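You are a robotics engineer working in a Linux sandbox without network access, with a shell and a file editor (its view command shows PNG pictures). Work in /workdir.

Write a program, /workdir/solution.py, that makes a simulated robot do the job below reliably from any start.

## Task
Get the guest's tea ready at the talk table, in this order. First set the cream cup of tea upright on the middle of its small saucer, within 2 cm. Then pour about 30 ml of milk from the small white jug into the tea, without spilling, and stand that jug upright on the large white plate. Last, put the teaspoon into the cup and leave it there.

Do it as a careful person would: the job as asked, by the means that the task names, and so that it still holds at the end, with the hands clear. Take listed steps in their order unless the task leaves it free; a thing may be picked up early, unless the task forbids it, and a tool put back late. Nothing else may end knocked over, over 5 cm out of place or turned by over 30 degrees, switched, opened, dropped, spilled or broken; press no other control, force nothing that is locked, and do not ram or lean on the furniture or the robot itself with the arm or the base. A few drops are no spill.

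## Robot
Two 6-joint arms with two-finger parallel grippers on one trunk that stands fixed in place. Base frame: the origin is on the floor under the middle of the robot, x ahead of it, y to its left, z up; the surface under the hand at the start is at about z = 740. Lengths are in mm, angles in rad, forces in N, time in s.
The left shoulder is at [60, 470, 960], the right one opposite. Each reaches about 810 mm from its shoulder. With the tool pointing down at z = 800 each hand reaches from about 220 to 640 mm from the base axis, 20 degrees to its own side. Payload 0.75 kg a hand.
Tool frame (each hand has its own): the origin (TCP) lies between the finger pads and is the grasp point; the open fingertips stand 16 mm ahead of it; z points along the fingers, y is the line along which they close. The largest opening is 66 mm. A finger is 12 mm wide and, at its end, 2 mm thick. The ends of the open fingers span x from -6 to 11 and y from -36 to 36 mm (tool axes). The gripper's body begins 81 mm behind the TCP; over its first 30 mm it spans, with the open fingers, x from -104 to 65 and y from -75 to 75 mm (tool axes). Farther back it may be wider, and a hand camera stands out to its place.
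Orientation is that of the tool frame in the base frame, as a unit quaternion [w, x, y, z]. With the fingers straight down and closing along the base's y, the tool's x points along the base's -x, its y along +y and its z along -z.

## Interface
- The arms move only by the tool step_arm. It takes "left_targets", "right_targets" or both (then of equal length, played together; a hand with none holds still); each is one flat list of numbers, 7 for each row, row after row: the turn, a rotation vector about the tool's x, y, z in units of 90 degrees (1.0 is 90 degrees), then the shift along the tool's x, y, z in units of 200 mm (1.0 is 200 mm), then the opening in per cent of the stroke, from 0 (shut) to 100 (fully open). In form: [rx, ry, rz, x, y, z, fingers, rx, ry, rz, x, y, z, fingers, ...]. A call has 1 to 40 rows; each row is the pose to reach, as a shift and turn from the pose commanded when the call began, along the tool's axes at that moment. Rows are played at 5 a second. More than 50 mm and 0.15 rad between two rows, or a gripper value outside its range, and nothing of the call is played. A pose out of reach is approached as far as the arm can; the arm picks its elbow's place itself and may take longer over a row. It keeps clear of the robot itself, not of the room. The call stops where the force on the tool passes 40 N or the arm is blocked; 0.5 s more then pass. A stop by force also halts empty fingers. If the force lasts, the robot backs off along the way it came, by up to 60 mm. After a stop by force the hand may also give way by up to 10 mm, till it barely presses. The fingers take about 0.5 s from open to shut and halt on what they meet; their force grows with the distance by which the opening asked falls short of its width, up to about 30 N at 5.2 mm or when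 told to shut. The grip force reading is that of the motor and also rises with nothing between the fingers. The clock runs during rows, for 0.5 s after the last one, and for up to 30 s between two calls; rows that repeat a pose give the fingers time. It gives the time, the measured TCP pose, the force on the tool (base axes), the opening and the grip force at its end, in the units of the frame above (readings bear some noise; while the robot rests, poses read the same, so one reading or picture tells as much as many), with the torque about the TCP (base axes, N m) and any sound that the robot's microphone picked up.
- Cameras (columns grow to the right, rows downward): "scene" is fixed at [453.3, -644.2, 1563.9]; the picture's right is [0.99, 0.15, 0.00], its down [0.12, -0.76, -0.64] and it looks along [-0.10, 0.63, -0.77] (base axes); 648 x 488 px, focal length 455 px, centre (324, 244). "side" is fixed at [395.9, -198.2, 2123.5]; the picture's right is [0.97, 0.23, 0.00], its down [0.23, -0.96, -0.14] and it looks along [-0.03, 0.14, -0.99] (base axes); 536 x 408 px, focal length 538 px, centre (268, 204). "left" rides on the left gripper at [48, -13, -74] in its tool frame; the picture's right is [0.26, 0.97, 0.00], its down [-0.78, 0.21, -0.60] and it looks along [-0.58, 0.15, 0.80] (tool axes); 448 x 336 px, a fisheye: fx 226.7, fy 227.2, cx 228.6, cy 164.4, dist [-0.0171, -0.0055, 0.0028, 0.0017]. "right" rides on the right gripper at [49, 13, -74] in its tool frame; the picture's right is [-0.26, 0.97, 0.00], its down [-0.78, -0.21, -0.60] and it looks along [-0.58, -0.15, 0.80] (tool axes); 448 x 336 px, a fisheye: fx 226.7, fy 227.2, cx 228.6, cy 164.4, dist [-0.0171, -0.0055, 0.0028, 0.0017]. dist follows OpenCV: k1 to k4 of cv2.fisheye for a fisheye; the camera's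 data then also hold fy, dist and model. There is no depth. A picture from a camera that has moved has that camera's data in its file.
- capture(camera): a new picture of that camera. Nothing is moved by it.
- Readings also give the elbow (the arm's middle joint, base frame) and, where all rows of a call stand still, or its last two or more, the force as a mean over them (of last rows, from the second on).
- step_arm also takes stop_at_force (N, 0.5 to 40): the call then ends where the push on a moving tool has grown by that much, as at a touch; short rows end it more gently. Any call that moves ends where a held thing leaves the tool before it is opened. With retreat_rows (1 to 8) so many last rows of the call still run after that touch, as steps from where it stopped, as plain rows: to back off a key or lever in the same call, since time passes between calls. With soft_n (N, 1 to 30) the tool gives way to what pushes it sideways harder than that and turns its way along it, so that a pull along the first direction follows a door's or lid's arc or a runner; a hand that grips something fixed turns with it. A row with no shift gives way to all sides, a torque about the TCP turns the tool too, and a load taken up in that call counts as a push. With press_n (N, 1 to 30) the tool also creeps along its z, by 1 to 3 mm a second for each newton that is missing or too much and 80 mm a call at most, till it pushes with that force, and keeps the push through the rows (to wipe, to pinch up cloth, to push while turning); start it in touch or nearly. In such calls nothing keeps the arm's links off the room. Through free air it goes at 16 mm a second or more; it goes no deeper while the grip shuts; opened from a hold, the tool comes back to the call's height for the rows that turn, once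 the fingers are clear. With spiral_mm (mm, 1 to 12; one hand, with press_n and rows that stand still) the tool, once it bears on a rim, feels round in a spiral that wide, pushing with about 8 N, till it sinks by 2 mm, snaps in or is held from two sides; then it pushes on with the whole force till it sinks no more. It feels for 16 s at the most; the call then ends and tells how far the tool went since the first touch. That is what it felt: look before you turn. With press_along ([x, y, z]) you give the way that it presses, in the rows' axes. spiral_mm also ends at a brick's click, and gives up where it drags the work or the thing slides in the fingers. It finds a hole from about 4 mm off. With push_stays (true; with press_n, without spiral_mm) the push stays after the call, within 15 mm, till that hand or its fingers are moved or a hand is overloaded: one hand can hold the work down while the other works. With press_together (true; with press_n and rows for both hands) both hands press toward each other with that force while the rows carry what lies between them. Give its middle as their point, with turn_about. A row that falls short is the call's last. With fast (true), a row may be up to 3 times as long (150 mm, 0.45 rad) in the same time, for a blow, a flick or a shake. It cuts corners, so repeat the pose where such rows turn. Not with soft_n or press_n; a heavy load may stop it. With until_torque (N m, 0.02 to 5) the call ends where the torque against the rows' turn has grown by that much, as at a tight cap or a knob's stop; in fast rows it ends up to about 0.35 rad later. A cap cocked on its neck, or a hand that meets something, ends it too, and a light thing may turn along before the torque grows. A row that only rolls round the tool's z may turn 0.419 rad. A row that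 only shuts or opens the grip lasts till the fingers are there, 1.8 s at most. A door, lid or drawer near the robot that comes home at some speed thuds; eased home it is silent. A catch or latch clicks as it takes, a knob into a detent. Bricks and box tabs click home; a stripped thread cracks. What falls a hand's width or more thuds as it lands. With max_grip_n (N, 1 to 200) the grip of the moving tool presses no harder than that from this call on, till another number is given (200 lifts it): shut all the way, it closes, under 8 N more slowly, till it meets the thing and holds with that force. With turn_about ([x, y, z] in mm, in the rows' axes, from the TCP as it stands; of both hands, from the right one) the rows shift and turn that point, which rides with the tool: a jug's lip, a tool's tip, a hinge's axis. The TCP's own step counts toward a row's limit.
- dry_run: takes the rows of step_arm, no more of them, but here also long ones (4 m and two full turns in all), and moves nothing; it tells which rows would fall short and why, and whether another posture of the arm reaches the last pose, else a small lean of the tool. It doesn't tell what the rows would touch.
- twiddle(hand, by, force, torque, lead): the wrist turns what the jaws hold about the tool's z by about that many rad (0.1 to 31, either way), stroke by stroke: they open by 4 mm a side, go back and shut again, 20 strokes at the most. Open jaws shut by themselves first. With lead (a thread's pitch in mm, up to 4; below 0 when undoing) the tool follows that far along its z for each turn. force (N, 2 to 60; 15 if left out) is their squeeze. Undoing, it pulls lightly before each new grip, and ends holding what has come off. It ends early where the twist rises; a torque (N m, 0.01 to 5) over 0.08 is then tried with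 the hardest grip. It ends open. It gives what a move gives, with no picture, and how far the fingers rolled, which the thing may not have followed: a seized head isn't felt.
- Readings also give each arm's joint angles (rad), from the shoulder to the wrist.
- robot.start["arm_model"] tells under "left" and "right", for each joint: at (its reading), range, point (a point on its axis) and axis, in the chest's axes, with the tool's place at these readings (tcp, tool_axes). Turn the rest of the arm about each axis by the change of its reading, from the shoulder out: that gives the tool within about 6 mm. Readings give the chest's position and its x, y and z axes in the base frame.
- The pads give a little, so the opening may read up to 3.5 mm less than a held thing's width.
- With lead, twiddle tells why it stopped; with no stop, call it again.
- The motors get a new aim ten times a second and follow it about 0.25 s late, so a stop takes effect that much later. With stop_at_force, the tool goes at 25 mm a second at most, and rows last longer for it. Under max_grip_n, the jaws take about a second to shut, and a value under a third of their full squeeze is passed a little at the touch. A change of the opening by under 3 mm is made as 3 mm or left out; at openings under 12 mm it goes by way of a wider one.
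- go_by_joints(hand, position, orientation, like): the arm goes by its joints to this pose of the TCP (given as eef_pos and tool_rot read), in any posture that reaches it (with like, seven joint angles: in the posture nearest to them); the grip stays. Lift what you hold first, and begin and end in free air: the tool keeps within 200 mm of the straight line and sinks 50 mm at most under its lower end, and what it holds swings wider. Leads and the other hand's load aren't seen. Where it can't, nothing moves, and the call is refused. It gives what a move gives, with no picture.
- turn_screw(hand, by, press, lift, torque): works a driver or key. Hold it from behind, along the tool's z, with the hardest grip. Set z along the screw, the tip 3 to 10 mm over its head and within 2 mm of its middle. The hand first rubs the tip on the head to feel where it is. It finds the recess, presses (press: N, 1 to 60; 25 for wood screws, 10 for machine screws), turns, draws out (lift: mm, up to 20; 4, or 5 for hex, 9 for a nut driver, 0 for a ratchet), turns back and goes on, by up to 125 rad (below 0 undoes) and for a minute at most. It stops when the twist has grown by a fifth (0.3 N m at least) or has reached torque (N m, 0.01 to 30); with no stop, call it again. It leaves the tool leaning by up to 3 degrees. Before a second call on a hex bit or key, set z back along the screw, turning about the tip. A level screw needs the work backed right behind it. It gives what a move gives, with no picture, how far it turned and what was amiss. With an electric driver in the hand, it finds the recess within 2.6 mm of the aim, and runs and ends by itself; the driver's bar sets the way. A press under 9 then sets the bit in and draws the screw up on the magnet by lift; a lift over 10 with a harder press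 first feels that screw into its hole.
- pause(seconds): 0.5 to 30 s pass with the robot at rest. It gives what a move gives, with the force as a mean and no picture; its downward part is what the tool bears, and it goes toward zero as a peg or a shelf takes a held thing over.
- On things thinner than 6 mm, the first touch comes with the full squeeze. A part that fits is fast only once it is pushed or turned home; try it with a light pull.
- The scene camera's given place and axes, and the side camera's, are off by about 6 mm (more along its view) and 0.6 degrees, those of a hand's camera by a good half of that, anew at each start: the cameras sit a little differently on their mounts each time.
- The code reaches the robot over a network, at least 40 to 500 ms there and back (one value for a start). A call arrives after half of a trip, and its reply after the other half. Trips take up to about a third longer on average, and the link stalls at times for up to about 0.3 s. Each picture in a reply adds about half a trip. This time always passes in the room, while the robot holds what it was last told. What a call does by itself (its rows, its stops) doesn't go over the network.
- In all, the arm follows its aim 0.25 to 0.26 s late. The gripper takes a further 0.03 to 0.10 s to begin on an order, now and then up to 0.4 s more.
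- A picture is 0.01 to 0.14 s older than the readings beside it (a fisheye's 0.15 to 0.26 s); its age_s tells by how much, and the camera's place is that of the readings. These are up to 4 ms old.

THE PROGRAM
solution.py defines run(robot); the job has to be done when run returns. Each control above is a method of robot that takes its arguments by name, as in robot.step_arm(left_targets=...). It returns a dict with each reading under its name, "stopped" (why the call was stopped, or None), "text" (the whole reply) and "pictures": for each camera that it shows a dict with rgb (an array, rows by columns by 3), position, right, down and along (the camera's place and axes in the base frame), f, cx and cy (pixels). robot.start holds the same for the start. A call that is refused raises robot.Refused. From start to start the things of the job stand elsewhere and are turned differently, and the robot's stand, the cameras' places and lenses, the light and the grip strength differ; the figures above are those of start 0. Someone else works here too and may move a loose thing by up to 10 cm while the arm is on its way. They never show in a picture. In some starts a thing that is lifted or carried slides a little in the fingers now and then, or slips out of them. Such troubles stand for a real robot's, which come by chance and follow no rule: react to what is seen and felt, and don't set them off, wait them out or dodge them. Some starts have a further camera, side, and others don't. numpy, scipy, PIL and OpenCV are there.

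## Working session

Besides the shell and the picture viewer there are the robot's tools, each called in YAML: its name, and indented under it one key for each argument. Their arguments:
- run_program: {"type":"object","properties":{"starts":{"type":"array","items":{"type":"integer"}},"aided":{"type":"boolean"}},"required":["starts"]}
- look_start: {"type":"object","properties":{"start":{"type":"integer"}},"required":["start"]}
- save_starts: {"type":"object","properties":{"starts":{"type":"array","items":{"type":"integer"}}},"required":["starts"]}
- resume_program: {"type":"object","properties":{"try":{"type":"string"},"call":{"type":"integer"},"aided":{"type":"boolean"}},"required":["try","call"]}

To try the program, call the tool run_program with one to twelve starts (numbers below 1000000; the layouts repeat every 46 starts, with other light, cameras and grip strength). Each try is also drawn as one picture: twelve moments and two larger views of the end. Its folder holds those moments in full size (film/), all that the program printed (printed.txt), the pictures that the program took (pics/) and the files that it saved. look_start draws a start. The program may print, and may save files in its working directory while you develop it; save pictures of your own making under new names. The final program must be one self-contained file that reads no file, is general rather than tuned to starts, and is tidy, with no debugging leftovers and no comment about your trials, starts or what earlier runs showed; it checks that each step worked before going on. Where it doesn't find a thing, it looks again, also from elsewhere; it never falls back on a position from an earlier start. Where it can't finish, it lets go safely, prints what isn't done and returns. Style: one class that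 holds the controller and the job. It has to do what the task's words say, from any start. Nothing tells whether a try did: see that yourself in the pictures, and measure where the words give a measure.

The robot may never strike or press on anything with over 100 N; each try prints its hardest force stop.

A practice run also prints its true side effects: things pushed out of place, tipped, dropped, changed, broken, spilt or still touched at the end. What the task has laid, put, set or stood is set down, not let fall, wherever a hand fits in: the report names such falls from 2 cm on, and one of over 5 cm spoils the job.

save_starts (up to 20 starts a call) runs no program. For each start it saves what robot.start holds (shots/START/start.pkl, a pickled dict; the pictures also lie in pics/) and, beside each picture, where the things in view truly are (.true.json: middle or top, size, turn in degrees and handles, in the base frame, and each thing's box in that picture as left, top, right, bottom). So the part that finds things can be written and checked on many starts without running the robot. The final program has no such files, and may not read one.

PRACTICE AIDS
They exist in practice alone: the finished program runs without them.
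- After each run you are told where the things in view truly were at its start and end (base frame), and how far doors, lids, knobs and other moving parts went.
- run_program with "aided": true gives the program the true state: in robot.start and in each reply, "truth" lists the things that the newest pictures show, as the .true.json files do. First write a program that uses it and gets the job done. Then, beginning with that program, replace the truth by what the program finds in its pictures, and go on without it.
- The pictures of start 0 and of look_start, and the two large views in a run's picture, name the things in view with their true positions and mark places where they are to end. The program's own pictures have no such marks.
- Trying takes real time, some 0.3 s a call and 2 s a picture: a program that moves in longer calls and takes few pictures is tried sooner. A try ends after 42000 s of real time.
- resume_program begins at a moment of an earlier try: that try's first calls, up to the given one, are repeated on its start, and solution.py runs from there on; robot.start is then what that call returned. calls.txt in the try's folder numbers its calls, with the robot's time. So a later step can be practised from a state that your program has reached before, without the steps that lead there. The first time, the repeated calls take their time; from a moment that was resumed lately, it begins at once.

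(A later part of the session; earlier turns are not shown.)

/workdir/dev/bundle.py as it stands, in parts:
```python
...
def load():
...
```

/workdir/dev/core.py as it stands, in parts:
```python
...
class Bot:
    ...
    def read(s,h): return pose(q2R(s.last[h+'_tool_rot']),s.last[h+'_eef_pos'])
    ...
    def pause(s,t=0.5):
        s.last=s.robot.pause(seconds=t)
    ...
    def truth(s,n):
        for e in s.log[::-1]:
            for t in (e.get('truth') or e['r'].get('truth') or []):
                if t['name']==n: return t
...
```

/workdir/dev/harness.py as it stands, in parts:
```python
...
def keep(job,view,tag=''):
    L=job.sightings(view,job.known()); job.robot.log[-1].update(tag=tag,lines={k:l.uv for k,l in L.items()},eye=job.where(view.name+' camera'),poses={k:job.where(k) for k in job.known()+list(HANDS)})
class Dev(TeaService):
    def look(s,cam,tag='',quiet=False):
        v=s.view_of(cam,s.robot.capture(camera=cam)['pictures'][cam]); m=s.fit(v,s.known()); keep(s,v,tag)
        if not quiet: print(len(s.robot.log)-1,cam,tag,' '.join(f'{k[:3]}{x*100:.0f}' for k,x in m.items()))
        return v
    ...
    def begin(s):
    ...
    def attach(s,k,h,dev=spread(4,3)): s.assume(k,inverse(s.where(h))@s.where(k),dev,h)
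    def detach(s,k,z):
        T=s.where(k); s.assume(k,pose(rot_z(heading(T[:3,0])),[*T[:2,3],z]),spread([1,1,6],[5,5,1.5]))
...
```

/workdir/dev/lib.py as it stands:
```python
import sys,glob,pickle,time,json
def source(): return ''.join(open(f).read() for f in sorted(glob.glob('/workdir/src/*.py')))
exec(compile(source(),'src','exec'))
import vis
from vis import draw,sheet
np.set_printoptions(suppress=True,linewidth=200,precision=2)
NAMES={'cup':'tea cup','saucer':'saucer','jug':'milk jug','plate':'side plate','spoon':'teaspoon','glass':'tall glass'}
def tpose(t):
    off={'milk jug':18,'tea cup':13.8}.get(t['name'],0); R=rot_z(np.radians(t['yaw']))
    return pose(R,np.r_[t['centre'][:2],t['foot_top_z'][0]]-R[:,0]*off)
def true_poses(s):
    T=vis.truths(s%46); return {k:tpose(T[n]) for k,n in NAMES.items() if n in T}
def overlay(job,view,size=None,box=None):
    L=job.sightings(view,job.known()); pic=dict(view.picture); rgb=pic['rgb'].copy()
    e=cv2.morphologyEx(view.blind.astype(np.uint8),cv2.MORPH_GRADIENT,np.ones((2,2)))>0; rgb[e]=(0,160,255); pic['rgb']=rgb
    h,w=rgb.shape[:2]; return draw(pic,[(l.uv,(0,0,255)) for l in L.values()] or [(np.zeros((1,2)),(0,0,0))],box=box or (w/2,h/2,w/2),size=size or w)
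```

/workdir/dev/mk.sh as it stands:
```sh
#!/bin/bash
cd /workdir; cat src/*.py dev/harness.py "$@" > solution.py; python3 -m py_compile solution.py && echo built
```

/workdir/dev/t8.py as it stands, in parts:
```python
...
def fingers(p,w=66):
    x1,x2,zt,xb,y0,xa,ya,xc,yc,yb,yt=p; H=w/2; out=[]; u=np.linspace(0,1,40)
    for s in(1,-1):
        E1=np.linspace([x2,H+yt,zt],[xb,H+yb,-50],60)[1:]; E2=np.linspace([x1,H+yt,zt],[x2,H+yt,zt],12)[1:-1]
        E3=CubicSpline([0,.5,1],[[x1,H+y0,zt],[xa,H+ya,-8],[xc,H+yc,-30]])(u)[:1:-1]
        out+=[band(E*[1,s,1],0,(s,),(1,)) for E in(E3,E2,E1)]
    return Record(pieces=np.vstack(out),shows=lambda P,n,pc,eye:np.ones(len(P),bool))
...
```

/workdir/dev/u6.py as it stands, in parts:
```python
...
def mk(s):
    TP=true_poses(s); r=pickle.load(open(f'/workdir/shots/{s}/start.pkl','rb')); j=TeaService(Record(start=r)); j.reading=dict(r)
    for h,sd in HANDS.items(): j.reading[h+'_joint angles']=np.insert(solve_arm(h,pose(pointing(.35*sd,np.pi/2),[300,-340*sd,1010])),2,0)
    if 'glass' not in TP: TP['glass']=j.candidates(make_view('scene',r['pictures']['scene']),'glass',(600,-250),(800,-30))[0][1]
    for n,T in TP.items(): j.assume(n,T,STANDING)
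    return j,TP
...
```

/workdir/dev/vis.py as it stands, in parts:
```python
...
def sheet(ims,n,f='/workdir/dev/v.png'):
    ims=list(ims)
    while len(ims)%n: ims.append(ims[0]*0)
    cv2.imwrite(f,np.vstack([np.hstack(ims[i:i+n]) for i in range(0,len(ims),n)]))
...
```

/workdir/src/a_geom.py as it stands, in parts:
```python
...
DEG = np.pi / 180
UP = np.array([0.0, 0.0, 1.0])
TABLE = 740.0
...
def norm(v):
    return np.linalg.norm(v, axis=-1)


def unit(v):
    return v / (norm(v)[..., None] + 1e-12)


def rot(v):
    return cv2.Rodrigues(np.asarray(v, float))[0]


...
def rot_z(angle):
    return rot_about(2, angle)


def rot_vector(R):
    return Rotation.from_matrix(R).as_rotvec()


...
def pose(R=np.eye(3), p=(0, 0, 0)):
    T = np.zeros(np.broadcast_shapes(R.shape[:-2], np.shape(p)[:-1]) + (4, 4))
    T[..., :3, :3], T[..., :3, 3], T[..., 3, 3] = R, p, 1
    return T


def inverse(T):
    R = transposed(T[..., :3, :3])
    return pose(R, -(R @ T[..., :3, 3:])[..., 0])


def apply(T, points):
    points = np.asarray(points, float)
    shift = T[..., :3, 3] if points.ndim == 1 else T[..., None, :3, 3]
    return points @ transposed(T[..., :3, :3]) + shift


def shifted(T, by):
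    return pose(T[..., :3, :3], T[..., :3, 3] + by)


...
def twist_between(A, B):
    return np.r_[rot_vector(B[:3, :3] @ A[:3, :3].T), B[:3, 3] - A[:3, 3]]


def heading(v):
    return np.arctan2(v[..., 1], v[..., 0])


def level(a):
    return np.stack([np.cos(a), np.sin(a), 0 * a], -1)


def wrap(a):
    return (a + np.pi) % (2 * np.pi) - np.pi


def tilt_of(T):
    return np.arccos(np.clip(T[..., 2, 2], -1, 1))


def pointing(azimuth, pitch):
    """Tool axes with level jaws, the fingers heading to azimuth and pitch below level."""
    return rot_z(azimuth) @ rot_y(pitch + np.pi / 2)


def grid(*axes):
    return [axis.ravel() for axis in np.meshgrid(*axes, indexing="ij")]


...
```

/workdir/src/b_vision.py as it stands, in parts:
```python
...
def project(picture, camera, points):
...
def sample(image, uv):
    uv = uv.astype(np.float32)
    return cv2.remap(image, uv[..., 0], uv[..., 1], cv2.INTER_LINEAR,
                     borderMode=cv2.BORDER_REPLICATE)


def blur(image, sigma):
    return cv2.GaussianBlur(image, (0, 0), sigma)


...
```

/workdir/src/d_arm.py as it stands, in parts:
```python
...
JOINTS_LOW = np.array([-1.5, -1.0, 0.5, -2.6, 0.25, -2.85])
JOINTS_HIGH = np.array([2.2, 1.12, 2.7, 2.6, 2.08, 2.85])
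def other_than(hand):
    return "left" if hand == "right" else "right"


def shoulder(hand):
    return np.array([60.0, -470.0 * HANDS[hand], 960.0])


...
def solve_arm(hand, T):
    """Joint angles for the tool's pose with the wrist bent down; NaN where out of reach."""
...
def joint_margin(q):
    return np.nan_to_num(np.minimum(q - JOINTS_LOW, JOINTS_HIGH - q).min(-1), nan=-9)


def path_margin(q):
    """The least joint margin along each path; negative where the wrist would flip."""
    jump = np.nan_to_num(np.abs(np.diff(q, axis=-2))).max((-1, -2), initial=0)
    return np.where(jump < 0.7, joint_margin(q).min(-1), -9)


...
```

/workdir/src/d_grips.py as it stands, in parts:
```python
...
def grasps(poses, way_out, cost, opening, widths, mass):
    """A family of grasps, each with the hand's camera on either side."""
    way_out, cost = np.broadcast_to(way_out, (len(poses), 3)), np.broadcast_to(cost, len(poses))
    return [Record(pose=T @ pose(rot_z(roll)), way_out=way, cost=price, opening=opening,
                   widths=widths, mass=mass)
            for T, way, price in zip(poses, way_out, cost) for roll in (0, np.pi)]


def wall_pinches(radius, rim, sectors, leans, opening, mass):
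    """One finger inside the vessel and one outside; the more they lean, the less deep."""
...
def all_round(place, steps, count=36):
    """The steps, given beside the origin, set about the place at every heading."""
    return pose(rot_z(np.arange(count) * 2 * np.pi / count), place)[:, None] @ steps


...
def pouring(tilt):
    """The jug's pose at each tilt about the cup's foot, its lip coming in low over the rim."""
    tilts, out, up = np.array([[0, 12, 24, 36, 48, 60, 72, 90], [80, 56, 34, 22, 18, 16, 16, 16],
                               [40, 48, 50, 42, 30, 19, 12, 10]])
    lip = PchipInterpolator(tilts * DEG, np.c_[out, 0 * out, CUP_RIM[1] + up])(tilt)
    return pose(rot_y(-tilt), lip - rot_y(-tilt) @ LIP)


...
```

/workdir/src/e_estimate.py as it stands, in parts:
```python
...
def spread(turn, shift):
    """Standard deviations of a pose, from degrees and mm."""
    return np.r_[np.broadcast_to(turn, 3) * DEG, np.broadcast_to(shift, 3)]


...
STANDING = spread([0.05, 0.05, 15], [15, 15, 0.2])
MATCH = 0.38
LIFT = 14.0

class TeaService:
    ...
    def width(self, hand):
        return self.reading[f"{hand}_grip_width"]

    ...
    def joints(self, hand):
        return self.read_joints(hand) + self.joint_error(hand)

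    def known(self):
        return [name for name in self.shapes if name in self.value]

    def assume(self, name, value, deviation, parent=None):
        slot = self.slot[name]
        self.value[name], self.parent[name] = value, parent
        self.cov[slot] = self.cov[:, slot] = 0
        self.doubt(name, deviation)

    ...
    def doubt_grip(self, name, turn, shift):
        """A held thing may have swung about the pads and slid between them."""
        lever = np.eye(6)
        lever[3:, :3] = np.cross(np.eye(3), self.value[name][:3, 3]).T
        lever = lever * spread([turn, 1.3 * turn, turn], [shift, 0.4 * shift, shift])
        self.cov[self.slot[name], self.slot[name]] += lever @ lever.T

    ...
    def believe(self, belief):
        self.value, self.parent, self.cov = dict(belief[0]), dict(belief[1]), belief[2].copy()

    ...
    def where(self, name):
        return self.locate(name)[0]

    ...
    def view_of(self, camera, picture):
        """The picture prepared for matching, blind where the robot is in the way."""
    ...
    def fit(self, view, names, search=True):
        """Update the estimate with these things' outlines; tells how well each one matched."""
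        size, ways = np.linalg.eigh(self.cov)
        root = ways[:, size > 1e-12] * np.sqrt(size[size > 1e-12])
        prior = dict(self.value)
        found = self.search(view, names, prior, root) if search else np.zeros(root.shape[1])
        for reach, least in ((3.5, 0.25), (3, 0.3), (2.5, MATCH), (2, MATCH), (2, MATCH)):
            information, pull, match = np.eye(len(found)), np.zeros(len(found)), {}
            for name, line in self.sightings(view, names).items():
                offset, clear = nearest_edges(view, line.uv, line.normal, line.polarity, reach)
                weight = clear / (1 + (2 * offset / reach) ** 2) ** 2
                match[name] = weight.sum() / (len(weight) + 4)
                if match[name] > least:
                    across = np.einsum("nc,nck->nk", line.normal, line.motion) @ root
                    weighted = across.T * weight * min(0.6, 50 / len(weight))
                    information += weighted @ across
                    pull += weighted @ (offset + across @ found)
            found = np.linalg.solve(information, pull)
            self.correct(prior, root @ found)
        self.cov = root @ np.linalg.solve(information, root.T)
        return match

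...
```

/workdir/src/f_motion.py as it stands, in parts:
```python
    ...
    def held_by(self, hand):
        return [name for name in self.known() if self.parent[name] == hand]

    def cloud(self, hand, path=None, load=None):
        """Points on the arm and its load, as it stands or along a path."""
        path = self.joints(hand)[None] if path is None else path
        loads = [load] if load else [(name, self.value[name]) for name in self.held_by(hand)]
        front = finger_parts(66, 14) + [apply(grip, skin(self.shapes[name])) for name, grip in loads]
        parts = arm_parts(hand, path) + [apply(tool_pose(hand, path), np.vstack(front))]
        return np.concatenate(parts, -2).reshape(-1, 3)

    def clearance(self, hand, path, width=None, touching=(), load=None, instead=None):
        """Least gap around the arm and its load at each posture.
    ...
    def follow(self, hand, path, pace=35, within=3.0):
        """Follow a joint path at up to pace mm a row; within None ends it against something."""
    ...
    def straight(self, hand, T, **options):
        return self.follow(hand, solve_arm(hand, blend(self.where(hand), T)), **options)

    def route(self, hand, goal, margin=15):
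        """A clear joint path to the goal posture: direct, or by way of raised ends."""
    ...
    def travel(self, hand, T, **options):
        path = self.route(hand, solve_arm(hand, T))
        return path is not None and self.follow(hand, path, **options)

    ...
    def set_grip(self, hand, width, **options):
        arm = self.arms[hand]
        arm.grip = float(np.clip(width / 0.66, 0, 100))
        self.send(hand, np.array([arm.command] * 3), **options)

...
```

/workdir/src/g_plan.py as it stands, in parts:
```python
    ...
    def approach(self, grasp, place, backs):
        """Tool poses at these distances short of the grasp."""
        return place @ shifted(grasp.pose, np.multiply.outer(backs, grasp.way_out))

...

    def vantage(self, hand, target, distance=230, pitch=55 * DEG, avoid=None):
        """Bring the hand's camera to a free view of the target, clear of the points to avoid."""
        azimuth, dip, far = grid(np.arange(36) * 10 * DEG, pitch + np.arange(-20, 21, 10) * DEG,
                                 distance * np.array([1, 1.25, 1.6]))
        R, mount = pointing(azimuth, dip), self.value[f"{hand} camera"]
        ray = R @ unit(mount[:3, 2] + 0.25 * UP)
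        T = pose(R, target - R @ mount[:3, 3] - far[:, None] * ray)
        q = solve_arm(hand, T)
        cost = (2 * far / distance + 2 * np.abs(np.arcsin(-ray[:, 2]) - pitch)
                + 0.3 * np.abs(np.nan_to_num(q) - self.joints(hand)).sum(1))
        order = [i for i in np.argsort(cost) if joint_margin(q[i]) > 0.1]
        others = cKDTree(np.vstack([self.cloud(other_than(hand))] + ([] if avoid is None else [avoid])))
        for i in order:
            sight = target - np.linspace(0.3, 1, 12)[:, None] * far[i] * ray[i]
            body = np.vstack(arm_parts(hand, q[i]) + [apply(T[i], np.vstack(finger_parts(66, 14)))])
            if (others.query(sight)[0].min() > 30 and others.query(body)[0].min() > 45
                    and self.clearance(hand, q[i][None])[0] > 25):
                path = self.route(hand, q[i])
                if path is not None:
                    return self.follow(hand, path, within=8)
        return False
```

View /workdir/dev/v.png

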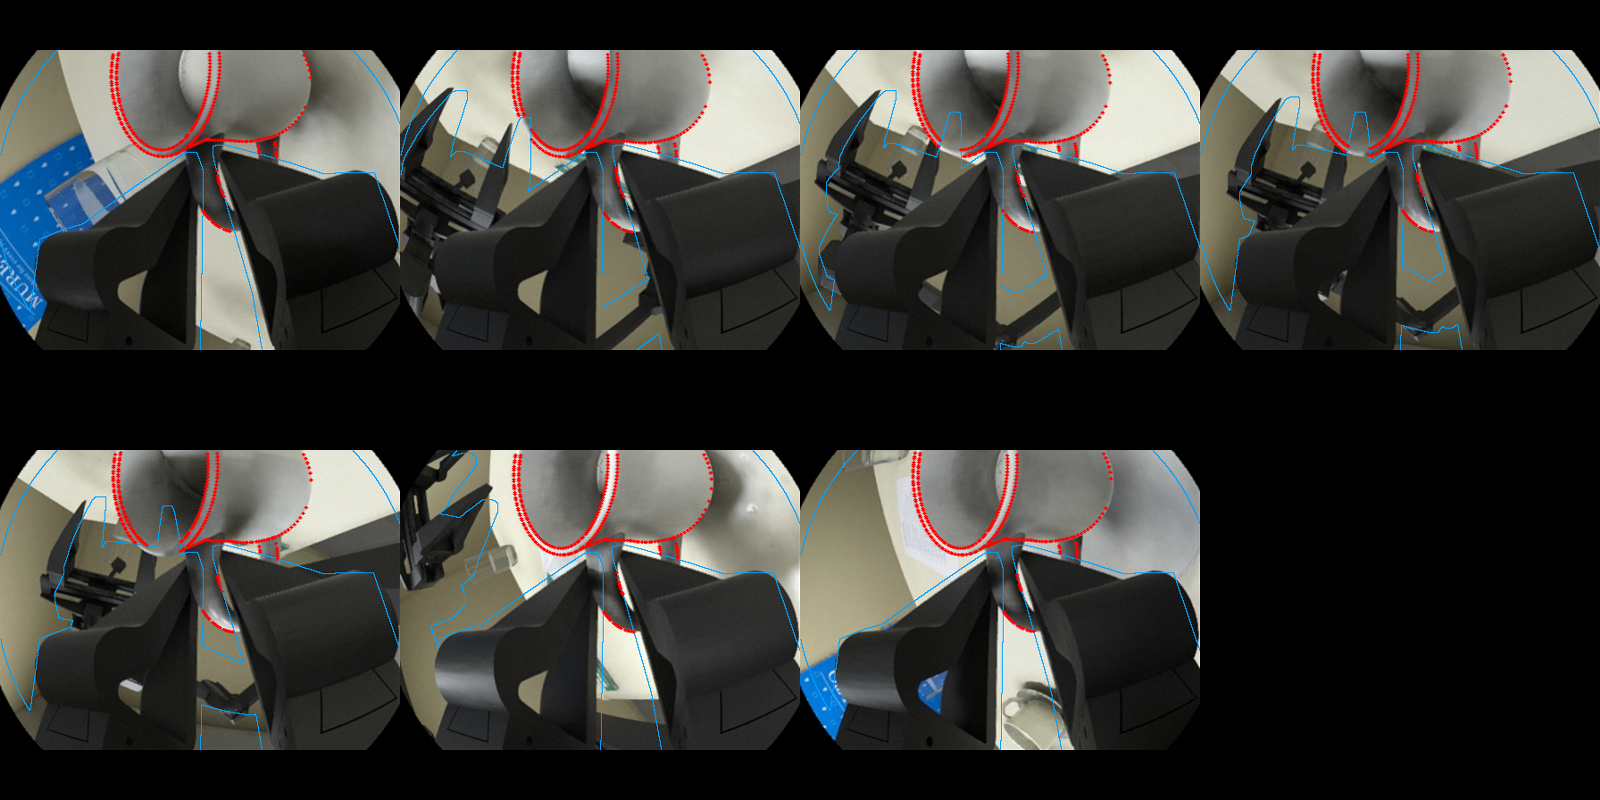

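```bash
cd /workdir && python3 - <<'EOF'
p='/workdir/src/e_estimate.py'; s=open(p).read()
s=s.replace('''        for reach, least in ((3.5, 0.25), (3, 0.3), (2.5, MATCH), (2, MATCH), (2, MATCH)):''','''        for reach, leniency in ((3.5, 0.65), (3, 0.8), (2.5, 1), (2, 1), (2, 1)):''')
s=s.replace('''                if match[name] > least:''','''                if match[name] > leniency * (HELD_MATCH if self.parent.get(name) else MATCH):''')
s=s.replace("MATCH = 0.38\n","MATCH, HELD_MATCH = 0.38, 0.28\n")
s+='''
    def trial(self, view, name, prepare):
        """How well, and where, the thing would fit after prepare(); the estimate stays."""
        belief = self.belief()
        prepare()
        result = self.fit(view, [name]).get(name, 0.0), self.value[name]
        self.believe(belief)
        return result

    def track_held(self, view, name):
        """Follow a held thing that has sagged or slid in the fingers."""
        self.doubt_grip(name, 1, 0.5)
        stayed = self.trial(view, name, lambda: None)[0]
        match, grip = max((self.trial(view, name, lambda: self.doubt_grip(name, turn, 0.4 * turn))
                           for turn in (5, 10, 10, 15, 15, 20)), key=lambda result: result[0])
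        if match > max(stayed + 0.04, HELD_MATCH):
            self.assume(name, grip, spread(1.5, 1.5), self.parent[name])

    def picture(self, camera):
        self.reading = self.robot.pause(seconds=0.5)
        return self.view_of(camera, self.robot.capture(camera=camera)["pictures"][camera])

    def look(self, camera):
        """Update the estimate with a new picture; its view tells how well each thing matched."""
        view = self.picture(camera)
        for name in self.held_by(camera):
            self.track_held(view, name)
        view.match = self.fit(view, self.known())
        return view
'''
open(p,'w').write(s)
p='/workdir/src/g_plan.py'; s=open(p).read()
a=s.index("    def vantage(")
s=s[:a]+'''    def vantage(self, hand, target, distance=230, elevation=55 * DEG, avoid=None):
        """Bring the hand's camera to a free view of the target, clear of the points to avoid."""
        mount = self.value[f"{hand} camera"]
        azimuth, dip, roll, far = grid(np.arange(36) * 10 * DEG, elevation + np.array([-8, 0, 10]) * DEG,
                                       np.arange(8) * 45 * DEG, distance * np.array([1, 1.25, 1.6]))
        sight, ray = pointing(azimuth, dip) @ rot_z(roll), unit(mount[:3, 2] + UP)
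        R = sight @ rot(unit(np.cross(ray, UP)) * np.arccos(ray[2]))
        T = pose(R, target - R @ mount[:3, 3] - far[:, None] * sight[:, :, 2])
        q = solve_arm(hand, T)
        cost = (3 * far / distance + 2 * np.abs(dip - elevation) + 0.3 * np.abs(np.sin(roll))
                + 0.2 * np.abs(np.nan_to_num(q) - self.joints(hand)).sum(1))
        others = cKDTree(np.vstack([self.cloud(other_than(hand))] + ([] if avoid is None else [avoid])))
        for i in np.argsort(cost):
            if joint_margin(q[i]) < 0.1:
                continue
            line = target - np.linspace(0.3, 1, 12)[:, None] * far[i] * sight[i, :, 2]
            if (others.query(line)[0].min() > 30
                    and others.query(self.cloud(hand, q[i][None]))[0].min() > 45
                    and self.clearance(hand, q[i][None])[0] > 25):
                path = self.route(hand, q[i])
                if path is not None:
                    return self.follow(hand, path, within=8)
        return False
'''
open(p,'w').write(s)
p='/workdir/dev/harness.py'; s=open(p).read()
s=s.replace('''        v=s.view_of(cam,s.robot.capture(camera=cam)['pictures'][cam]); m=s.fit(v,s.known()); keep(s,v,tag)
''','''        b=s.belief(); v=super().look(cam); m=v.match; keep(s,v,tag); s.robot.log[-1].update(belief=b,match=m)
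''')
open(p,'w').write(s)
EOF
cat > dev/x5.py <<'EOF'
def err(j,h,G): return twist_between(G,j.where(h))*([1/DEG]*3+[1]*3)
def bar(pt,along,side,pitch):
    z=pointing(np.pi+side*DEG,pitch*DEG)[:,2]; y=unit(np.cross(z,along)); R=np.c_[np.cross(y,z),y,z]
    return grasps(pose(R,np.array(pt)-R@[2,0,0])[None],-z,0,30,(6,15),.37)
def experiment(j):
    j.begin(); h='right'; k='jug'
    T=[('top%d'%p,[46,0,87.5],[1.,0,0],p) for p in(15,30,45)]+[('sho%d'%p,[61,0,83],[.75,0,-.66],p) for p in(15,30,45)]+[('out20',[70,0,62],[0,0,-1.],20)]
    F=[(n,sum([bar(pt,al,sd,p) for sd in(90,-90,80,-80,100,-100)],[])) for n,pt,al,p in T]+[('wall%d'%l,wall_pinches(28.5,100,np.array([90]),np.array([l]),22,.37)) for l in(10,35)]
    for n,fam in F:
        ok=[]
        for g in fam:
            q=solve_arm(h,j.approach(g,j.where(k),np.array([65,30,0]))); m=path_margin(q)
            if m>0 and j.clearance(h,q,30,[k]).min()>8: ok.append((min(m,.15)+.01*(g.pose[:3,0][0]>0),g))
        if not ok: print(n,'none'); continue
        g=max(ok,key=lambda o:o[0])[1]; A=lambda b:j.approach(g,j.where(k),b)
        if not j.travel(h,A(65)): print(n,'no route'); continue
        j.look(h,'hover',1); j.set_grip(h,g.opening); j.straight(h,A(30),pace=10,within=1.2); j.look(h,'near',1); G=A(0); j.straight(h,G,pace=6,within=1.2); J=j.where(k)
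        j.set_grip(h,0); t=j.robot.truth['milk jug']; o=f"{n} az{heading(g.pose[:3,2])/DEG:.0f} w{j.width(h)} f{j.reading[h+'_finger_force']} t{t['tilt']}"; j.attach(k,h,spread(1,1)); j.arms[h].load=g.mass; g0=j.value[k]
        j.straight(h,shifted(G,28*UP),pace=5); v=j.look(h,'up',1); t=j.robot.truth['milk jug']; o+=f" up t{t['tilt']}/{tilt_of(j.where(k))/DEG:.1f} m{v.match.get(k,0):.2f} {rot_vector((j.value[k]@inverse(g0))[:3,:3])/DEG}"
        j.straight(h,shifted(J,14*UP)@inverse(j.value[k]),pace=5); j.look(h,'level',1); t=j.robot.truth['milk jug']; o+=f" lev t{t['tilt']}/{tilt_of(j.where(k))/DEG:.1f}"
        j.straight(h,shifted(J,-1*UP)@inverse(j.value[k]),pace=4,within=None); j.set_grip(h,g.opening); j.arms[h].load=0; j.detach(k,TABLE); j.look(h,'open',1)
        j.straight(h,A(0),pace=6,within=2); j.straight(h,A(60),pace=8); j.look(h,'off',1); t=j.robot.truth['milk jug']; print(o,'end',t['centre'][:2],t['yaw'],round(heading(j.where(k)[:3,0])/DEG)); j.set_grip(h,66)
EOF
dev/mk.sh dev/x5.py
```

```text
built
```

run_program:
  starts: [29,14]
  aided: true

```text
start 29: the program ran to its end; ended at 126 s after 77 calls; force stops 0; side effects: none; picture: runs/012_start29/film.png
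truly, at the start (base frame, mm): tea cup middle [302.0, 143.0, 777.0], turned -90.0 degrees; saucer middle [429.0, -84.0, 751.0], turned 77.0 degrees; milk jug middle [542.0, -278.0, 790.0], turned -60.0 degrees; side plate middle [333.0, -339.0, 750.0], turned 98.0 degrees; teaspoon middle [281.0, -123.0, 747.0], turned 96.0 degrees; dove colour leaf middle [486.0, 288.0, 742.0], turned to 0.0 degrees (shut 0.0, open 360.0); mist colour leaf middle [500.0, 278.0, 742.0], turned to 0.0 degrees (shut 0.0, open 360.0); paper colour leaf middle [474.0, 301.0, 743.0], turned to 0.0 degrees (shut 0.0, open 360.0); salt colour leaf middle [516.0, 273.0, 742.0], turned to 0.0 degrees (shut 0.0, open 360.0); cool whites fan deck cover middle [467.0, 318.0, 743.0], turned to 0.0 degrees (shut 0.0, open 360.0); cool whites fan deck middle [467.0, 318.0, 743.0], turned -165.0 degrees; cloud colour leaf middle [533.0, 272.0, 741.0], turned to 0.0 degrees (shut 0.0, open 360.0); mixed whites fan deck cover middle [357.0, 365.0, 747.0], turned to 0.0 degrees (shut 0.0, open 360.0); salt colour leaf middle [357.0, 365.0, 747.0], turned to 0.0 degrees (shut 0.0, open 360.0); snow colour leaf middle [357.0, 365.0, 746.0], turned to 0.0 degrees (shut 0.0, open 360.0); chalk colour leaf middle [357.0, 365.0, 744.0], turned to 0.0 degrees (shut 0.0, open 360.0)
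truly, at the end (base frame, mm): tea cup middle [302.0, 143.0, 777.0], turned -90.0 degrees; saucer middle [429.0, -84.0, 751.0], turned 77.0 degrees; milk jug middle [533.0, -276.0, 790.0], turned -63.0 degrees; side plate middle [333.0, -339.0, 750.0], turned 98.0 degrees; teaspoon middle [281.0, -123.0, 747.0], turned 96.0 degrees; tall glass middle [696.0, -186.0, 815.0], turned -90.0 degrees; mixed whites fan deck cover middle [357.0, 365.0, 747.0], turned to 0.0 degrees (shut 0.0, open 360.0); ivory colour leaf middle [320.0, 457.0, 741.0], turned to -0.0 degrees (shut 0.0, open 360.0); oat milk colour leaf middle [322.0, 476.0, 741.0], turned to -0.0 degrees (shut 0.0, open 360.0); linen colour leaf middle [329.0, 493.0, 742.0], turned to -0.0 degrees (shut 0.0, open 360.0); warm whites fan deck cover middle [439.0, 436.0, 744.0], turned to 0.0 degrees (shut 0.0, open 360.0); warm whites fan deck middle [439.0, 436.0, 744.0], turned -24.0 degrees; cool whites fan deck cover middle [467.0, 318.0, 743.0], turned to 0.0 degrees (shut 0.0, open 360.0); butter colour leaf middle [342.0, 508.0, 742.0], turned to -0.0 degrees (shut 0.0, open 360.0); cool whites fan deck middle [467.0, 318.0, 743.0], turned -165.0 degrees; paper colour leaf middle [474.0, 301.0, 743.0], turned to 0.0 degrees (shut 0.0, open 360.0)
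truly, parts that move: dove colour leaf turns from 0 (shut) to 360 (open) degrees: 0 at the start, 0 to 0 on the way, 0 at the end; mist colour leaf turns from 0 (shut) to 360 (open) degrees: 0 at the start, 0 to 0 on the way, 0 at the end; paper colour leaf turns from 0 (shut) to 360 (open) degrees: 0 at the start, 0 to 0 on the way, 0 at the end; salt colour leaf turns from 0 (shut) to 360 (open) degrees: 0 at the start, 0 to 0 on the way, 0 at the end; cool whites fan deck cover turns from 0 (shut) to 360 (open) degrees: 0 at the start, 0 to 0 on the way, 0 at the end; cloud colour leaf turns from 0 (shut) to 360 (open) degrees: 0 at the start, 0 to 0 on the way, 0 at the end; mixed whites fan deck cover turns from 0 (shut) to 360 (open) degrees: 0 at the start, 0 to 0 on the way, 0 at the end; salt colour leaf turns from 0 (shut) to 360 (open) degrees: 0 at the start, 0 to 0 on the way, 0 at the end
top15 none
top30 none
top45 none
sho15 none
sho30 none
sho45 none
out20 none
wall10 az-0 w4.5 f32.8 t0 up t5/4.8 m0.54 [ 4.   1.9 -0.2] lev t0/0.3 end [540.0, -277.0] -61.0 -60
wall35 az-0 w7.0 f32.7 t2 up t6/8.1 m0.71 [1.1 6.9 7.4] lev t3/0.2 end [533.0, -276.0] -63.0 -63

start 14: the program ran to its end; ended at 517 s after 256 calls; force stops 0; side effects: none; picture: runs/012_start14/film.png
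truly, at the start (base frame, mm): tea cup middle [327.0, 105.0, 777.0], turned -90.0 degrees; saucer middle [468.0, -115.0, 751.0], turned -109.0 degrees; milk jug middle [597.0, -297.0, 790.0], turned -88.0 degrees; side plate middle [377.0, -313.0, 750.0], turned 179.0 degrees; teaspoon middle [346.0, -100.0, 747.0], turned 98.0 degrees; dove colour leaf middle [486.0, 288.0, 742.0], turned to 0.0 degrees (shut 0.0, open 360.0); paper colour leaf middle [474.0, 301.0, 743.0], turned to 0.0 degrees (shut 0.0, open 360.0); mist colour leaf middle [500.0, 278.0, 742.0], turned to 0.0 degrees (shut 0.0, open 360.0); mixed whites fan deck cover middle [357.0, 365.0, 747.0], turned to 0.0 degrees (shut 0.0, open 360.0); salt colour leaf middle [357.0, 365.0, 747.0], turned to 0.0 degrees (shut 0.0, open 360.0); snow colour leaf middle [357.0, 365.0, 746.0], turned to 0.0 degrees (shut 0.0, open 360.0); chalk colour leaf middle [357.0, 365.0, 744.0], turned to 0.0 degrees (shut 0.0, open 360.0); almond colour leaf middle [357.0, 365.0, 743.0], turned to 0.0 degrees (shut 0.0, open 360.0); oat milk colour leaf middle [357.0, 365.0, 742.0], turned to 0.0 degrees (shut 0.0, open 360.0); cool whites fan deck cover middle [467.0, 318.0, 743.0], turned to 0.0 degrees (shut 0.0, open 360.0); salt colour leaf middle [516.0, 273.0, 742.0], turned to 0.0 degrees (shut 0.0, open 360.0)
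truly, at the end (base frame, mm): tea cup middle [327.0, 105.0, 777.0], turned -90.0 degrees; saucer middle [468.0, -115.0, 751.0], turned -109.0 degrees; milk jug middle [571.0, -325.0, 790.0], turned -87.0 degrees; side plate middle [377.0, -313.0, 750.0], turned 179.0 degrees; teaspoon middle [346.0, -100.0, 747.0], turned 98.0 degrees; tall glass middle [696.0, -186.0, 815.0], turned -90.0 degrees; mixed whites fan deck cover middle [357.0, 365.0, 747.0], turned to 0.0 degrees (shut 0.0, open 360.0); salt colour leaf middle [357.0, 365.0, 747.0], turned to 0.0 degrees (shut 0.0, open 360.0); ivory colour leaf middle [320.0, 457.0, 741.0], turned to -0.0 degrees (shut 0.0, open 360.0); printed sheet middle [699.0, -493.0, 740.0], its own corners [[633.0, -323.0, 740.0], [517.0, -499.0, 740.0], [765.0, -663.0, 740.0], [881.0, -487.0, 740.0]], 100% lying open; printed sheet middle [703.0, -490.0, 740.0], its own corners [[630.0, -324.0, 741.0], [522.0, -504.0, 740.0], [776.0, -656.0, 741.0], [884.0, -476.0, 740.0]], 100% lying open; oat milk colour leaf middle [322.0, 476.0, 741.0], turned to -0.0 degrees (shut 0.0, open 360.0); linen colour leaf middle [329.0, 493.0, 742.0], turned to -0.0 degrees (shut 0.0, open 360.0); warm whites fan deck cover middle [439.0, 436.0, 744.0], turned to 0.0 degrees (shut 0.0, open 360.0); warm whites fan deck middle [439.0, 436.0, 744.0], turned -24.0 degrees; cool whites fan deck cover middle [467.0, 318.0, 743.0], turned to 0.0 degrees (shut 0.0, open 360.0)
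truly, parts that move: dove colour leaf turns from 0 (shut) to 360 (open) degrees: 0 at the start, 0 to 0 on the way, 0 at the end; paper colour leaf turns from 0 (shut) to 360 (open) degrees: 0 at the start, 0 to 0 on the way, 0 at the end; mist colour leaf turns from 0 (shut) to 360 (open) degrees: 0 at the start, 0 to 0 on the way, 0 at the end; mixed whites fan deck cover turns from 0 (shut) to 360 (open) degrees: 0 at the start, 0 to 0 on the way, 0 at the end; salt colour leaf turns from 0 (shut) to 360 (open) degrees: 0 at the start, 0 to 0 on the way, 0 at the end; snow colour leaf turns from 0 (shut) to 360 (open) degrees: 0 at the start, 0 to 0 on the way, 0 at the end; chalk colour leaf turns from 0 (shut) to 360 (open) degrees: 0 at the start, 0 to 0 on the way, 0 at the end; almond colour leaf turns from 0 (shut) to 360 (open) degrees: 0 at the start, 0 to 0 on the way, 0 at the end
top15 az80 w8.6 f30.9 t2 up t11/11.4 m0.44 [-10.    5.1  -2.7] lev t0/0.6 end [593.0, -299.0] -94.0 -94
top30 az90 w9.5 f31.0 t3 up t4/4.1 m0.51 [-3.3  5.6  3.5] lev t11/4.7 end [587.0, -309.0] -94.0 -94
top45 az80 w10.1 f30.7 t2 up t11/12.3 m0.51 [-8.2 11.4 -0.5] lev t1/1.2 end [588.0, -307.0] -95.0 -94
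sho15 az80 w8.4 f31.1 t3 up t7/4.9 m0.54 [-9.8 -4.8 -1.5] lev t3/0.3 end [589.0, -303.0] -106.0 -95
sho30 az90 w8.6 f31.1 t8 up t31/31.1 m0.60 [-6.  31.3 -9.4] lev t31/31.2 end [571.0, -328.0] -98.0 -101
sho45 az80 w10.1 f31.4 t9 up t16/14.7 m0.36 [-12.2   7.6  -0.9] lev t17/6.3 end [570.0, -327.0] -86.0 -86
out20 none
wall10 az180 w4.4 f30.6 t0 up t5/4.3 m0.55 [ 4.4 -1.4 -2. ] lev t1/0.4 end [571.0, -327.0] -87.0 -85
wall35 az0 w6.8 f31.0 t2 up t7/8.3 m0.54 [-7.7  7.3  4.1] lev t2/0.8 end [571.0, -325.0] -87.0 -86
```

```bash
cd /workdir
cat > dev/u8.py <<'EOF'
from u6 import *
def swung(tilt,swing):
    T=pouring(tilt); c=apply(T,[0,0,32.]); a=swing*np.clip((36*DEG-tilt)/(18*DEG),0,1)
    return shifted(T,(rot_z(a)@c[...,None])[...,0]-c)
j,TP=mk(0); h='right'
for n in('glass','spoon','plate'): del j.value[n]
j.reading['left_joint angles']=np.insert(solve_arm('left',pose(pointing(0,np.pi/2),[300,500,1010])),2,0)
for top in(66,72):
 T=np.arange(0,top+1,6)*DEG
 for lean in(20,30,40):
  for sw in([0],[-120,-90,-45,0,45,90,120]):
    fam=wall_pinches(28.5,100,np.arange(40,111,10),np.arange(0,lean+1,10),22,.37); G=np.array([g.pose for g in fam]); o=f'top{top} lean{lean} sw{len(sw)}:'
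    for R in range(640,800,15):
        seat=shoulder(h)*[1,1,0]+R*level(.8)+745*UP; j.assume('cup',pose(rot_z(-1.57),seat),STANDING); j.assume('saucer',pose(p=seat-5*UP),STANDING)
        goal=np.concatenate([all_round(seat,swung(T,s*DEG),24) for s in sw]); q=solve_arm(h,goal@G[:,None,None]); m=path_margin(q); best=None
        for i in np.argsort(-m.ravel())[:300]:
            a,b=np.unravel_index(i,m.shape)
            if m[a,b]<0: break
            if j.clearance(h,q[a,b],6,(),('jug',inverse(G[a]))).min()>4: best=a,b; break
        if best is None: break
        a,b=best; last=f"  [sector {heading(G[a][:3,3])/DEG:.0f} z {G[a][:3,2]} psi {wrap(b%24*15*DEG-.8)/DEG:.0f} sw {sw[b//24]}]"; o+=f' {R}:{m[a,b]:.2f}'
    print(o,last,flush=True)
EOF
cd dev; export OMP_NUM_THREADS=1; python3 u8.py
```

```text
Traceback (most recent call last):
  File "/workdir/dev/u8.py", line 22, in <module>
    print(o,last,flush=True)
            ^^^^
NameError: name 'last' is not defined. Did you mean: 'list'?
```

```bash
cd /workdir/dev; export OMP_NUM_THREADS=1; sed -i 's/range(640,800,15)/range(595,800,15)/; s/o=f.top{top}/last=""; o=f'"'"'top{top}/' u8.py; python3 u8.py
```

```text
top66 lean20 sw1: 595:0.25 610:0.18 625:0.08   [sector 60 z [ 0.26 -0.22 -0.94] psi 74 sw 0]
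top66 lean20 sw7: 595:0.37 610:0.35 625:0.31 640:0.26 655:0.22 670:0.20 685:0.13 700:0.05   [sector 70 z [ 0.3  -0.17 -0.94] psi 29 sw 90]
top66 lean30 sw1: 595:0.25 610:0.21 625:0.17 640:0.13 655:0.07   [sector -41 z [ 0.32  0.38 -0.87] psi -76 sw 0]
top66 lean30 sw7: 595:0.37 610:0.35 625:0.31 640:0.26 655:0.22 670:0.20 685:0.13 700:0.05 715:0.05   [sector 51 z [ 0.32 -0.38 -0.87] psi 44 sw 90]
top66 lean40 sw1: 595:0.35 610:0.29 625:0.22 640:0.14 655:0.10 670:0.05 685:0.00   [sector -44 z [ 0.41  0.49 -0.77] psi -76 sw 0]
top66 lean40 sw7: 595:0.40 610:0.37 625:0.31 640:0.26 655:0.22 670:0.20 685:0.13 700:0.05 715:0.05   [sector 51 z [ 0.32 -0.38 -0.87] psi 44 sw 90]
top72 lean20 sw1: 595:0.21 610:0.17 625:0.08   [sector 60 z [ 0.26 -0.22 -0.94] psi 74 sw 0]
top72 lean20 sw7: 595:0.36 610:0.33 625:0.30 640:0.25 655:0.21 670:0.18 685:0.12 700:0.01   [sector 50 z [ 0.22 -0.26 -0.94] psi 44 sw 90]
top72 lean30 sw1: 595:0.22 610:0.18 625:0.13 640:0.09 655:0.04   [sector -41 z [ 0.32  0.38 -0.87] psi -76 sw 0]
top72 lean30 sw7: 595:0.36 610:0.33 625:0.30 640:0.25 655:0.21 670:0.18 685:0.12 700:0.04 715:0.02   [sector 51 z [ 0.32 -0.38 -0.87] psi 44 sw 90]
top72 lean40 sw1: 595:0.30 610:0.24 625:0.17 640:0.10 655:0.06 670:0.01   [sector -44 z [ 0.41  0.49 -0.77] psi -76 sw 0]
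top72 lean40 sw7: 595:0.39 610:0.34 625:0.30 640:0.25 655:0.21 670:0.18 685:0.12 700:0.04 715:0.02   [sector 51 z [ 0.32 -0.38 -0.87] psi 44 sw 90]
```

```bash
cd /workdir/dev; export OMP_NUM_THREADS=1; python3 - <<'EOF'
import pickle
r=pickle.load(open('/workdir/shots/0/start.pkl','rb'))
print([j['range'] for j in r['arm_model']['right']['joints']] if 'joints' in r['arm_model']['right'] else r['arm_model']['right'])
EOF
cat > u9.py <<'EOF'
from u6 import *
j,TP=mk(0); h='right'
for n in('glass','spoon','plate'): del j.value[n]
j.reading['left_joint angles']=np.insert(solve_arm('left',pose(pointing(0,np.pi/2),[300,500,1010])),2,0)
def study(T,lean,secs,tag):
    fam=wall_pinches(28.5,100,secs,np.arange(0,lean+1,10),22,.37); G=np.array([g.pose for g in fam]); o=tag; last=''
    for R in range(660,800,10):
        seat=shoulder(h)*[1,1,0]+R*level(.8)+745*UP; j.assume('cup',pose(rot_z(-1.57),seat),STANDING); j.assume('saucer',pose(p=seat-5*UP),STANDING)
        goal=all_round(seat,pouring(T*DEG),36); q=solve_arm(h,goal@G[:,None,None]); m=path_margin(q); best=None
        for i in np.argsort(-m.ravel())[:400]:
            a,b=np.unravel_index(i,m.shape)
            if m[a,b]<0: break
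            if j.clearance(h,q[a,b],6,(),('jug',inverse(G[a]))).min()>4: best=a,b; break
        if best is None: break
        a,b=best; last=f"\n    [sector {heading(G[a][:3,3])/DEG:.0f} z {G[a][:3,2]} psi {wrap(b*10*DEG-.8)/DEG:.0f}] q0 {q[a,b,0,2:]} q1 {q[a,b,-1,2:]}"; o+=f' {R}:{m[a,b]:.2f}'
    print(o,last,flush=True)
for lim in(2.6,3.0):
  JOINTS_HIGH[3]=lim; JOINTS_LOW[3]=-lim
  for a,b in((30,72),(36,66),(42,60)):
    for lean,secs in((30,np.arange(40,111,10)),(40,np.arange(30,151,10))): study(np.arange(a,b+1,6),lean,secs,f'lim{lim} {a}-{b} lean{lean}')
EOF
python3 u9.py
```

```text
{'at': [0.88541, 0.18466, 0.0, 1.47027, 0.00244, 1.49924, 0.88314], 'range': [[-3.05433, 3.05433], [-1.81514, 1.22173], [0.0, 0.0], [0.03491, 3.10669], [-3.05433, 3.05433], [-1.8326, 2.19911], [-3.05433, 3.05433]], 'point': [[60.0, -470.0, -48.1], [60.0, -470.0, 0.0], [60.0, -470.0, 0.0], [131.9, -382.0, 284.0], [258.1, -227.7, 267.2], [321.1, -150.6, 258.8], [320.1, -151.4, 154.0]], 'axis': [[0.0, 0.0, 1.0], [-0.7742, 0.6329, 0.0], [0.0, 0.0, 0.0], [-0.7742, 0.6329, 0.0], [0.6307, 0.7715, -0.084], [-0.7741, 0.6331, 0.0024], [-0.0098, -0.0082, -0.9999]], 'slides': [False, False, False, False, False, False, False], 'tcp': [319.2, -152.2, 59.0], 'tool_axes': [[-1.0, -0.0013, 0.0091], [-0.0014, 1.0, -0.0082], [-0.0091, -0.0082, -0.9999]]}
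lim2.6 30-72 lean30 660:0.19 670:0.13 680:0.09 690:0.09 700:0.06 
    [sector 51 z [ 0.32 -0.38 -0.87] psi 44] q0 [0.7  0.39 0.5  0.01] q1 [ 1.18  2.52  0.81 -1.84]
lim2.6 30-72 lean40 660:0.27 670:0.25 680:0.23 690:0.19 700:0.13 710:0.06 720:0.02 
    [sector -34 z [ 0.32  0.56 -0.77] psi -56] q0 [ 0.69 -0.52  0.4   0.08] q1 [ 1.07 -2.48  0.79  1.64]
lim2.6 36-66 lean30 660:0.23 670:0.20 680:0.15 690:0.11 700:0.10 710:0.07 720:0.01 
    [sector 51 z [ 0.32 -0.38 -0.87] psi 44] q0 [ 0.63  0.58  0.46 -0.13] q1 [ 1.03  2.36  0.63 -1.72]
lim2.6 36-66 lean40 660:0.30 670:0.26 680:0.25 690:0.21 700:0.17 710:0.11 720:0.05 730:0.02 
    [sector 43 z [ 0.32 -0.56 -0.77] psi 54] q0 [ 0.74  0.82  0.3  -0.31] q1 [ 1.    2.44  0.64 -1.64]
lim2.6 42-60 lean30 660:0.24 670:0.22 680:0.19 690:0.15 700:0.11 710:0.10 720:0.06 
    [sector 51 z [ 0.32 -0.38 -0.87] psi 44] q0 [ 0.78  1.01  0.35 -0.53] q1 [ 1.    2.2   0.51 -1.6 ]
lim2.6 42-60 lean40 660:0.32 670:0.28 680:0.26 690:0.23 700:0.19 710:0.13 720:0.07 730:0.04 740:0.00 
    [sector 43 z [ 0.32 -0.56 -0.77] psi 54] q0 [ 0.73  1.2   0.29 -0.62] q1 [ 0.9   2.26  0.5  -1.52]
lim3.0 30-72 lean30 660:0.19 670:0.13 680:0.09 690:0.09 700:0.06 
    [sector 51 z [ 0.32 -0.38 -0.87] psi 44] q0 [0.7  0.39 0.5  0.01] q1 [ 1.18  2.52  0.81 -1.84]
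lim3.0 30-72 lean40 660:0.27 670:0.25 680:0.23 690:0.19 700:0.13 710:0.06 720:0.02 
    [sector -34 z [ 0.32  0.56 -0.77] psi -56] q0 [ 0.69 -0.52  0.4   0.08] q1 [ 1.07 -2.48  0.79  1.64]
lim3.0 36-66 lean30 660:0.23 670:0.20 680:0.15 690:0.11 700:0.10 710:0.07 720:0.01 
    [sector 51 z [ 0.32 -0.38 -0.87] psi 44] q0 [ 0.63  0.58  0.46 -0.13] q1 [ 1.03  2.36  0.63 -1.72]
lim3.0 36-66 lean40 660:0.30 670:0.26 680:0.25 690:0.21 700:0.17 710:0.11 720:0.05 730:0.02 
    [sector 43 z [ 0.32 -0.56 -0.77] psi 54] q0 [ 0.74  0.82  0.3  -0.31] q1 [ 1.    2.44  0.64 -1.64]
lim3.0 42-60 lean30 660:0.24 670:0.22 680:0.19 690:0.15 700:0.11 710:0.10 720:0.06 
    [sector 51 z [ 0.32 -0.38 -0.87] psi 44] q0 [ 0.78  1.01  0.35 -0.53] q1 [ 1.    2.2   0.51 -1.6 ]
lim3.0 42-60 lean40 660:0.32 670:0.28 680:0.26 690:0.23 700:0.19 710:0.13 720:0.07 730:0.04 740:0.00 
    [sector 43 z [ 0.32 -0.56 -0.77] psi 54] q0 [ 0.73  1.2   0.29 -0.62] q1 [ 0.9   2.26  0.5  -1.52]
```

```bash
cd /workdir/dev; export OMP_NUM_THREADS=1; cat > u10.py <<'EOF'
from lib import *
L=pickle.load(open('/workdir/runs/011_start0/log.pkl','rb')); o=[]
for i in [i for i,e in enumerate(L) if e.get('tag') in('tea','pour','after') and e['args']['camera']=='left']:
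    e=L[i]; pic=e['r']['pictures']['left']; C=e['poses']['cup']; eye=apply(inverse(C),e['eye'][:3,3])
    z=np.arange(40,74,.2); a=heading(-eye)+np.linspace(-40,40,33)*DEG; P=39.8*level(a)[None]+z[:,None,None]*UP
    S=sample(blur(pic['rgb'].astype(np.float32),.5),project(pic,e['eye'],apply(C,P.reshape(-1,3)).reshape(P.shape)))
    g=norm(np.median(S[3:]-S[:-3],1)); zz=z[1:-2]+.1; m=(zz>43)&(zz<62); k=np.argmax(g*m)
    print(i,[t['tilt'] for t in e['r']['truth'] if t['name']=='milk jug'],[x['r']['time_s'] for x in L[:i] if 'time_s' in x['r']][-1],f'{zz[k]:.1f} {g[k]:.0f}',np.median(S[k-8],0),np.median(S[k+14],0)); o.append(cv2.resize(S[::-1,:,::-1].astype(np.uint8),(100,510),interpolation=cv2.INTER_NEAREST))
sheet(o,16)
EOF
python3 u10.py
```

```text
36 [0] 74.6 43.9 19 [99.66 88.44 68.87] [147.42 144.42 127.53]
56 [30] 121.5 44.3 19 [96.16 88.52 70.64] [141.42 137.84 121.92]
58 [40] 125.9 44.5 18 [90.2  83.29 66.98] [125.07 124.43 111.23]
61 [46] 131.5 43.5 13 [80.26 73.21 58.48] [109.9  108.08  96.22]
63 [42] 136.2 43.9 14 [88.41 82.24 66.23] [124.37 123.69 110.05]
65 [43] 139.3 44.1 13 [74.09 67.31 54.02] [103.5  102.87  92.64]
67 [46] 142.4 44.3 17 [89.31 84.31 69.13] [127.12 125.92 113.43]
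70 [48] 146.2 43.3 15 [83.72 76.69 62.42] [115.31 114.49 101.97]
72 [49] 149.2 43.5 14 [83.42 75.72 61.5 ] [114.16 113.21 101.69]
74 [52] 152.1 43.5 16 [89.06 83.68 67.82] [122.44 120.91 108.22]
78 [54] 156.0 44.9 12 [106.62  83.77  59.65] [118.38 116.08 103.45]
80 [56] 158.7 46.5 6 [145.41 110.94  76.22] [124.38 118.76 105.73]
82 [58] 161.4 48.9 17 [181.53 148.15 112.87] [118.19 114.51 102.7 ]
85 [60] 164.7 50.5 24 [204.63 175.24 140.43] [115.76 110.07  95.43]
89 [6] 183.9 49.9 34 [242.84 225.19 203.21] [135.62 129.64 112.68]
```

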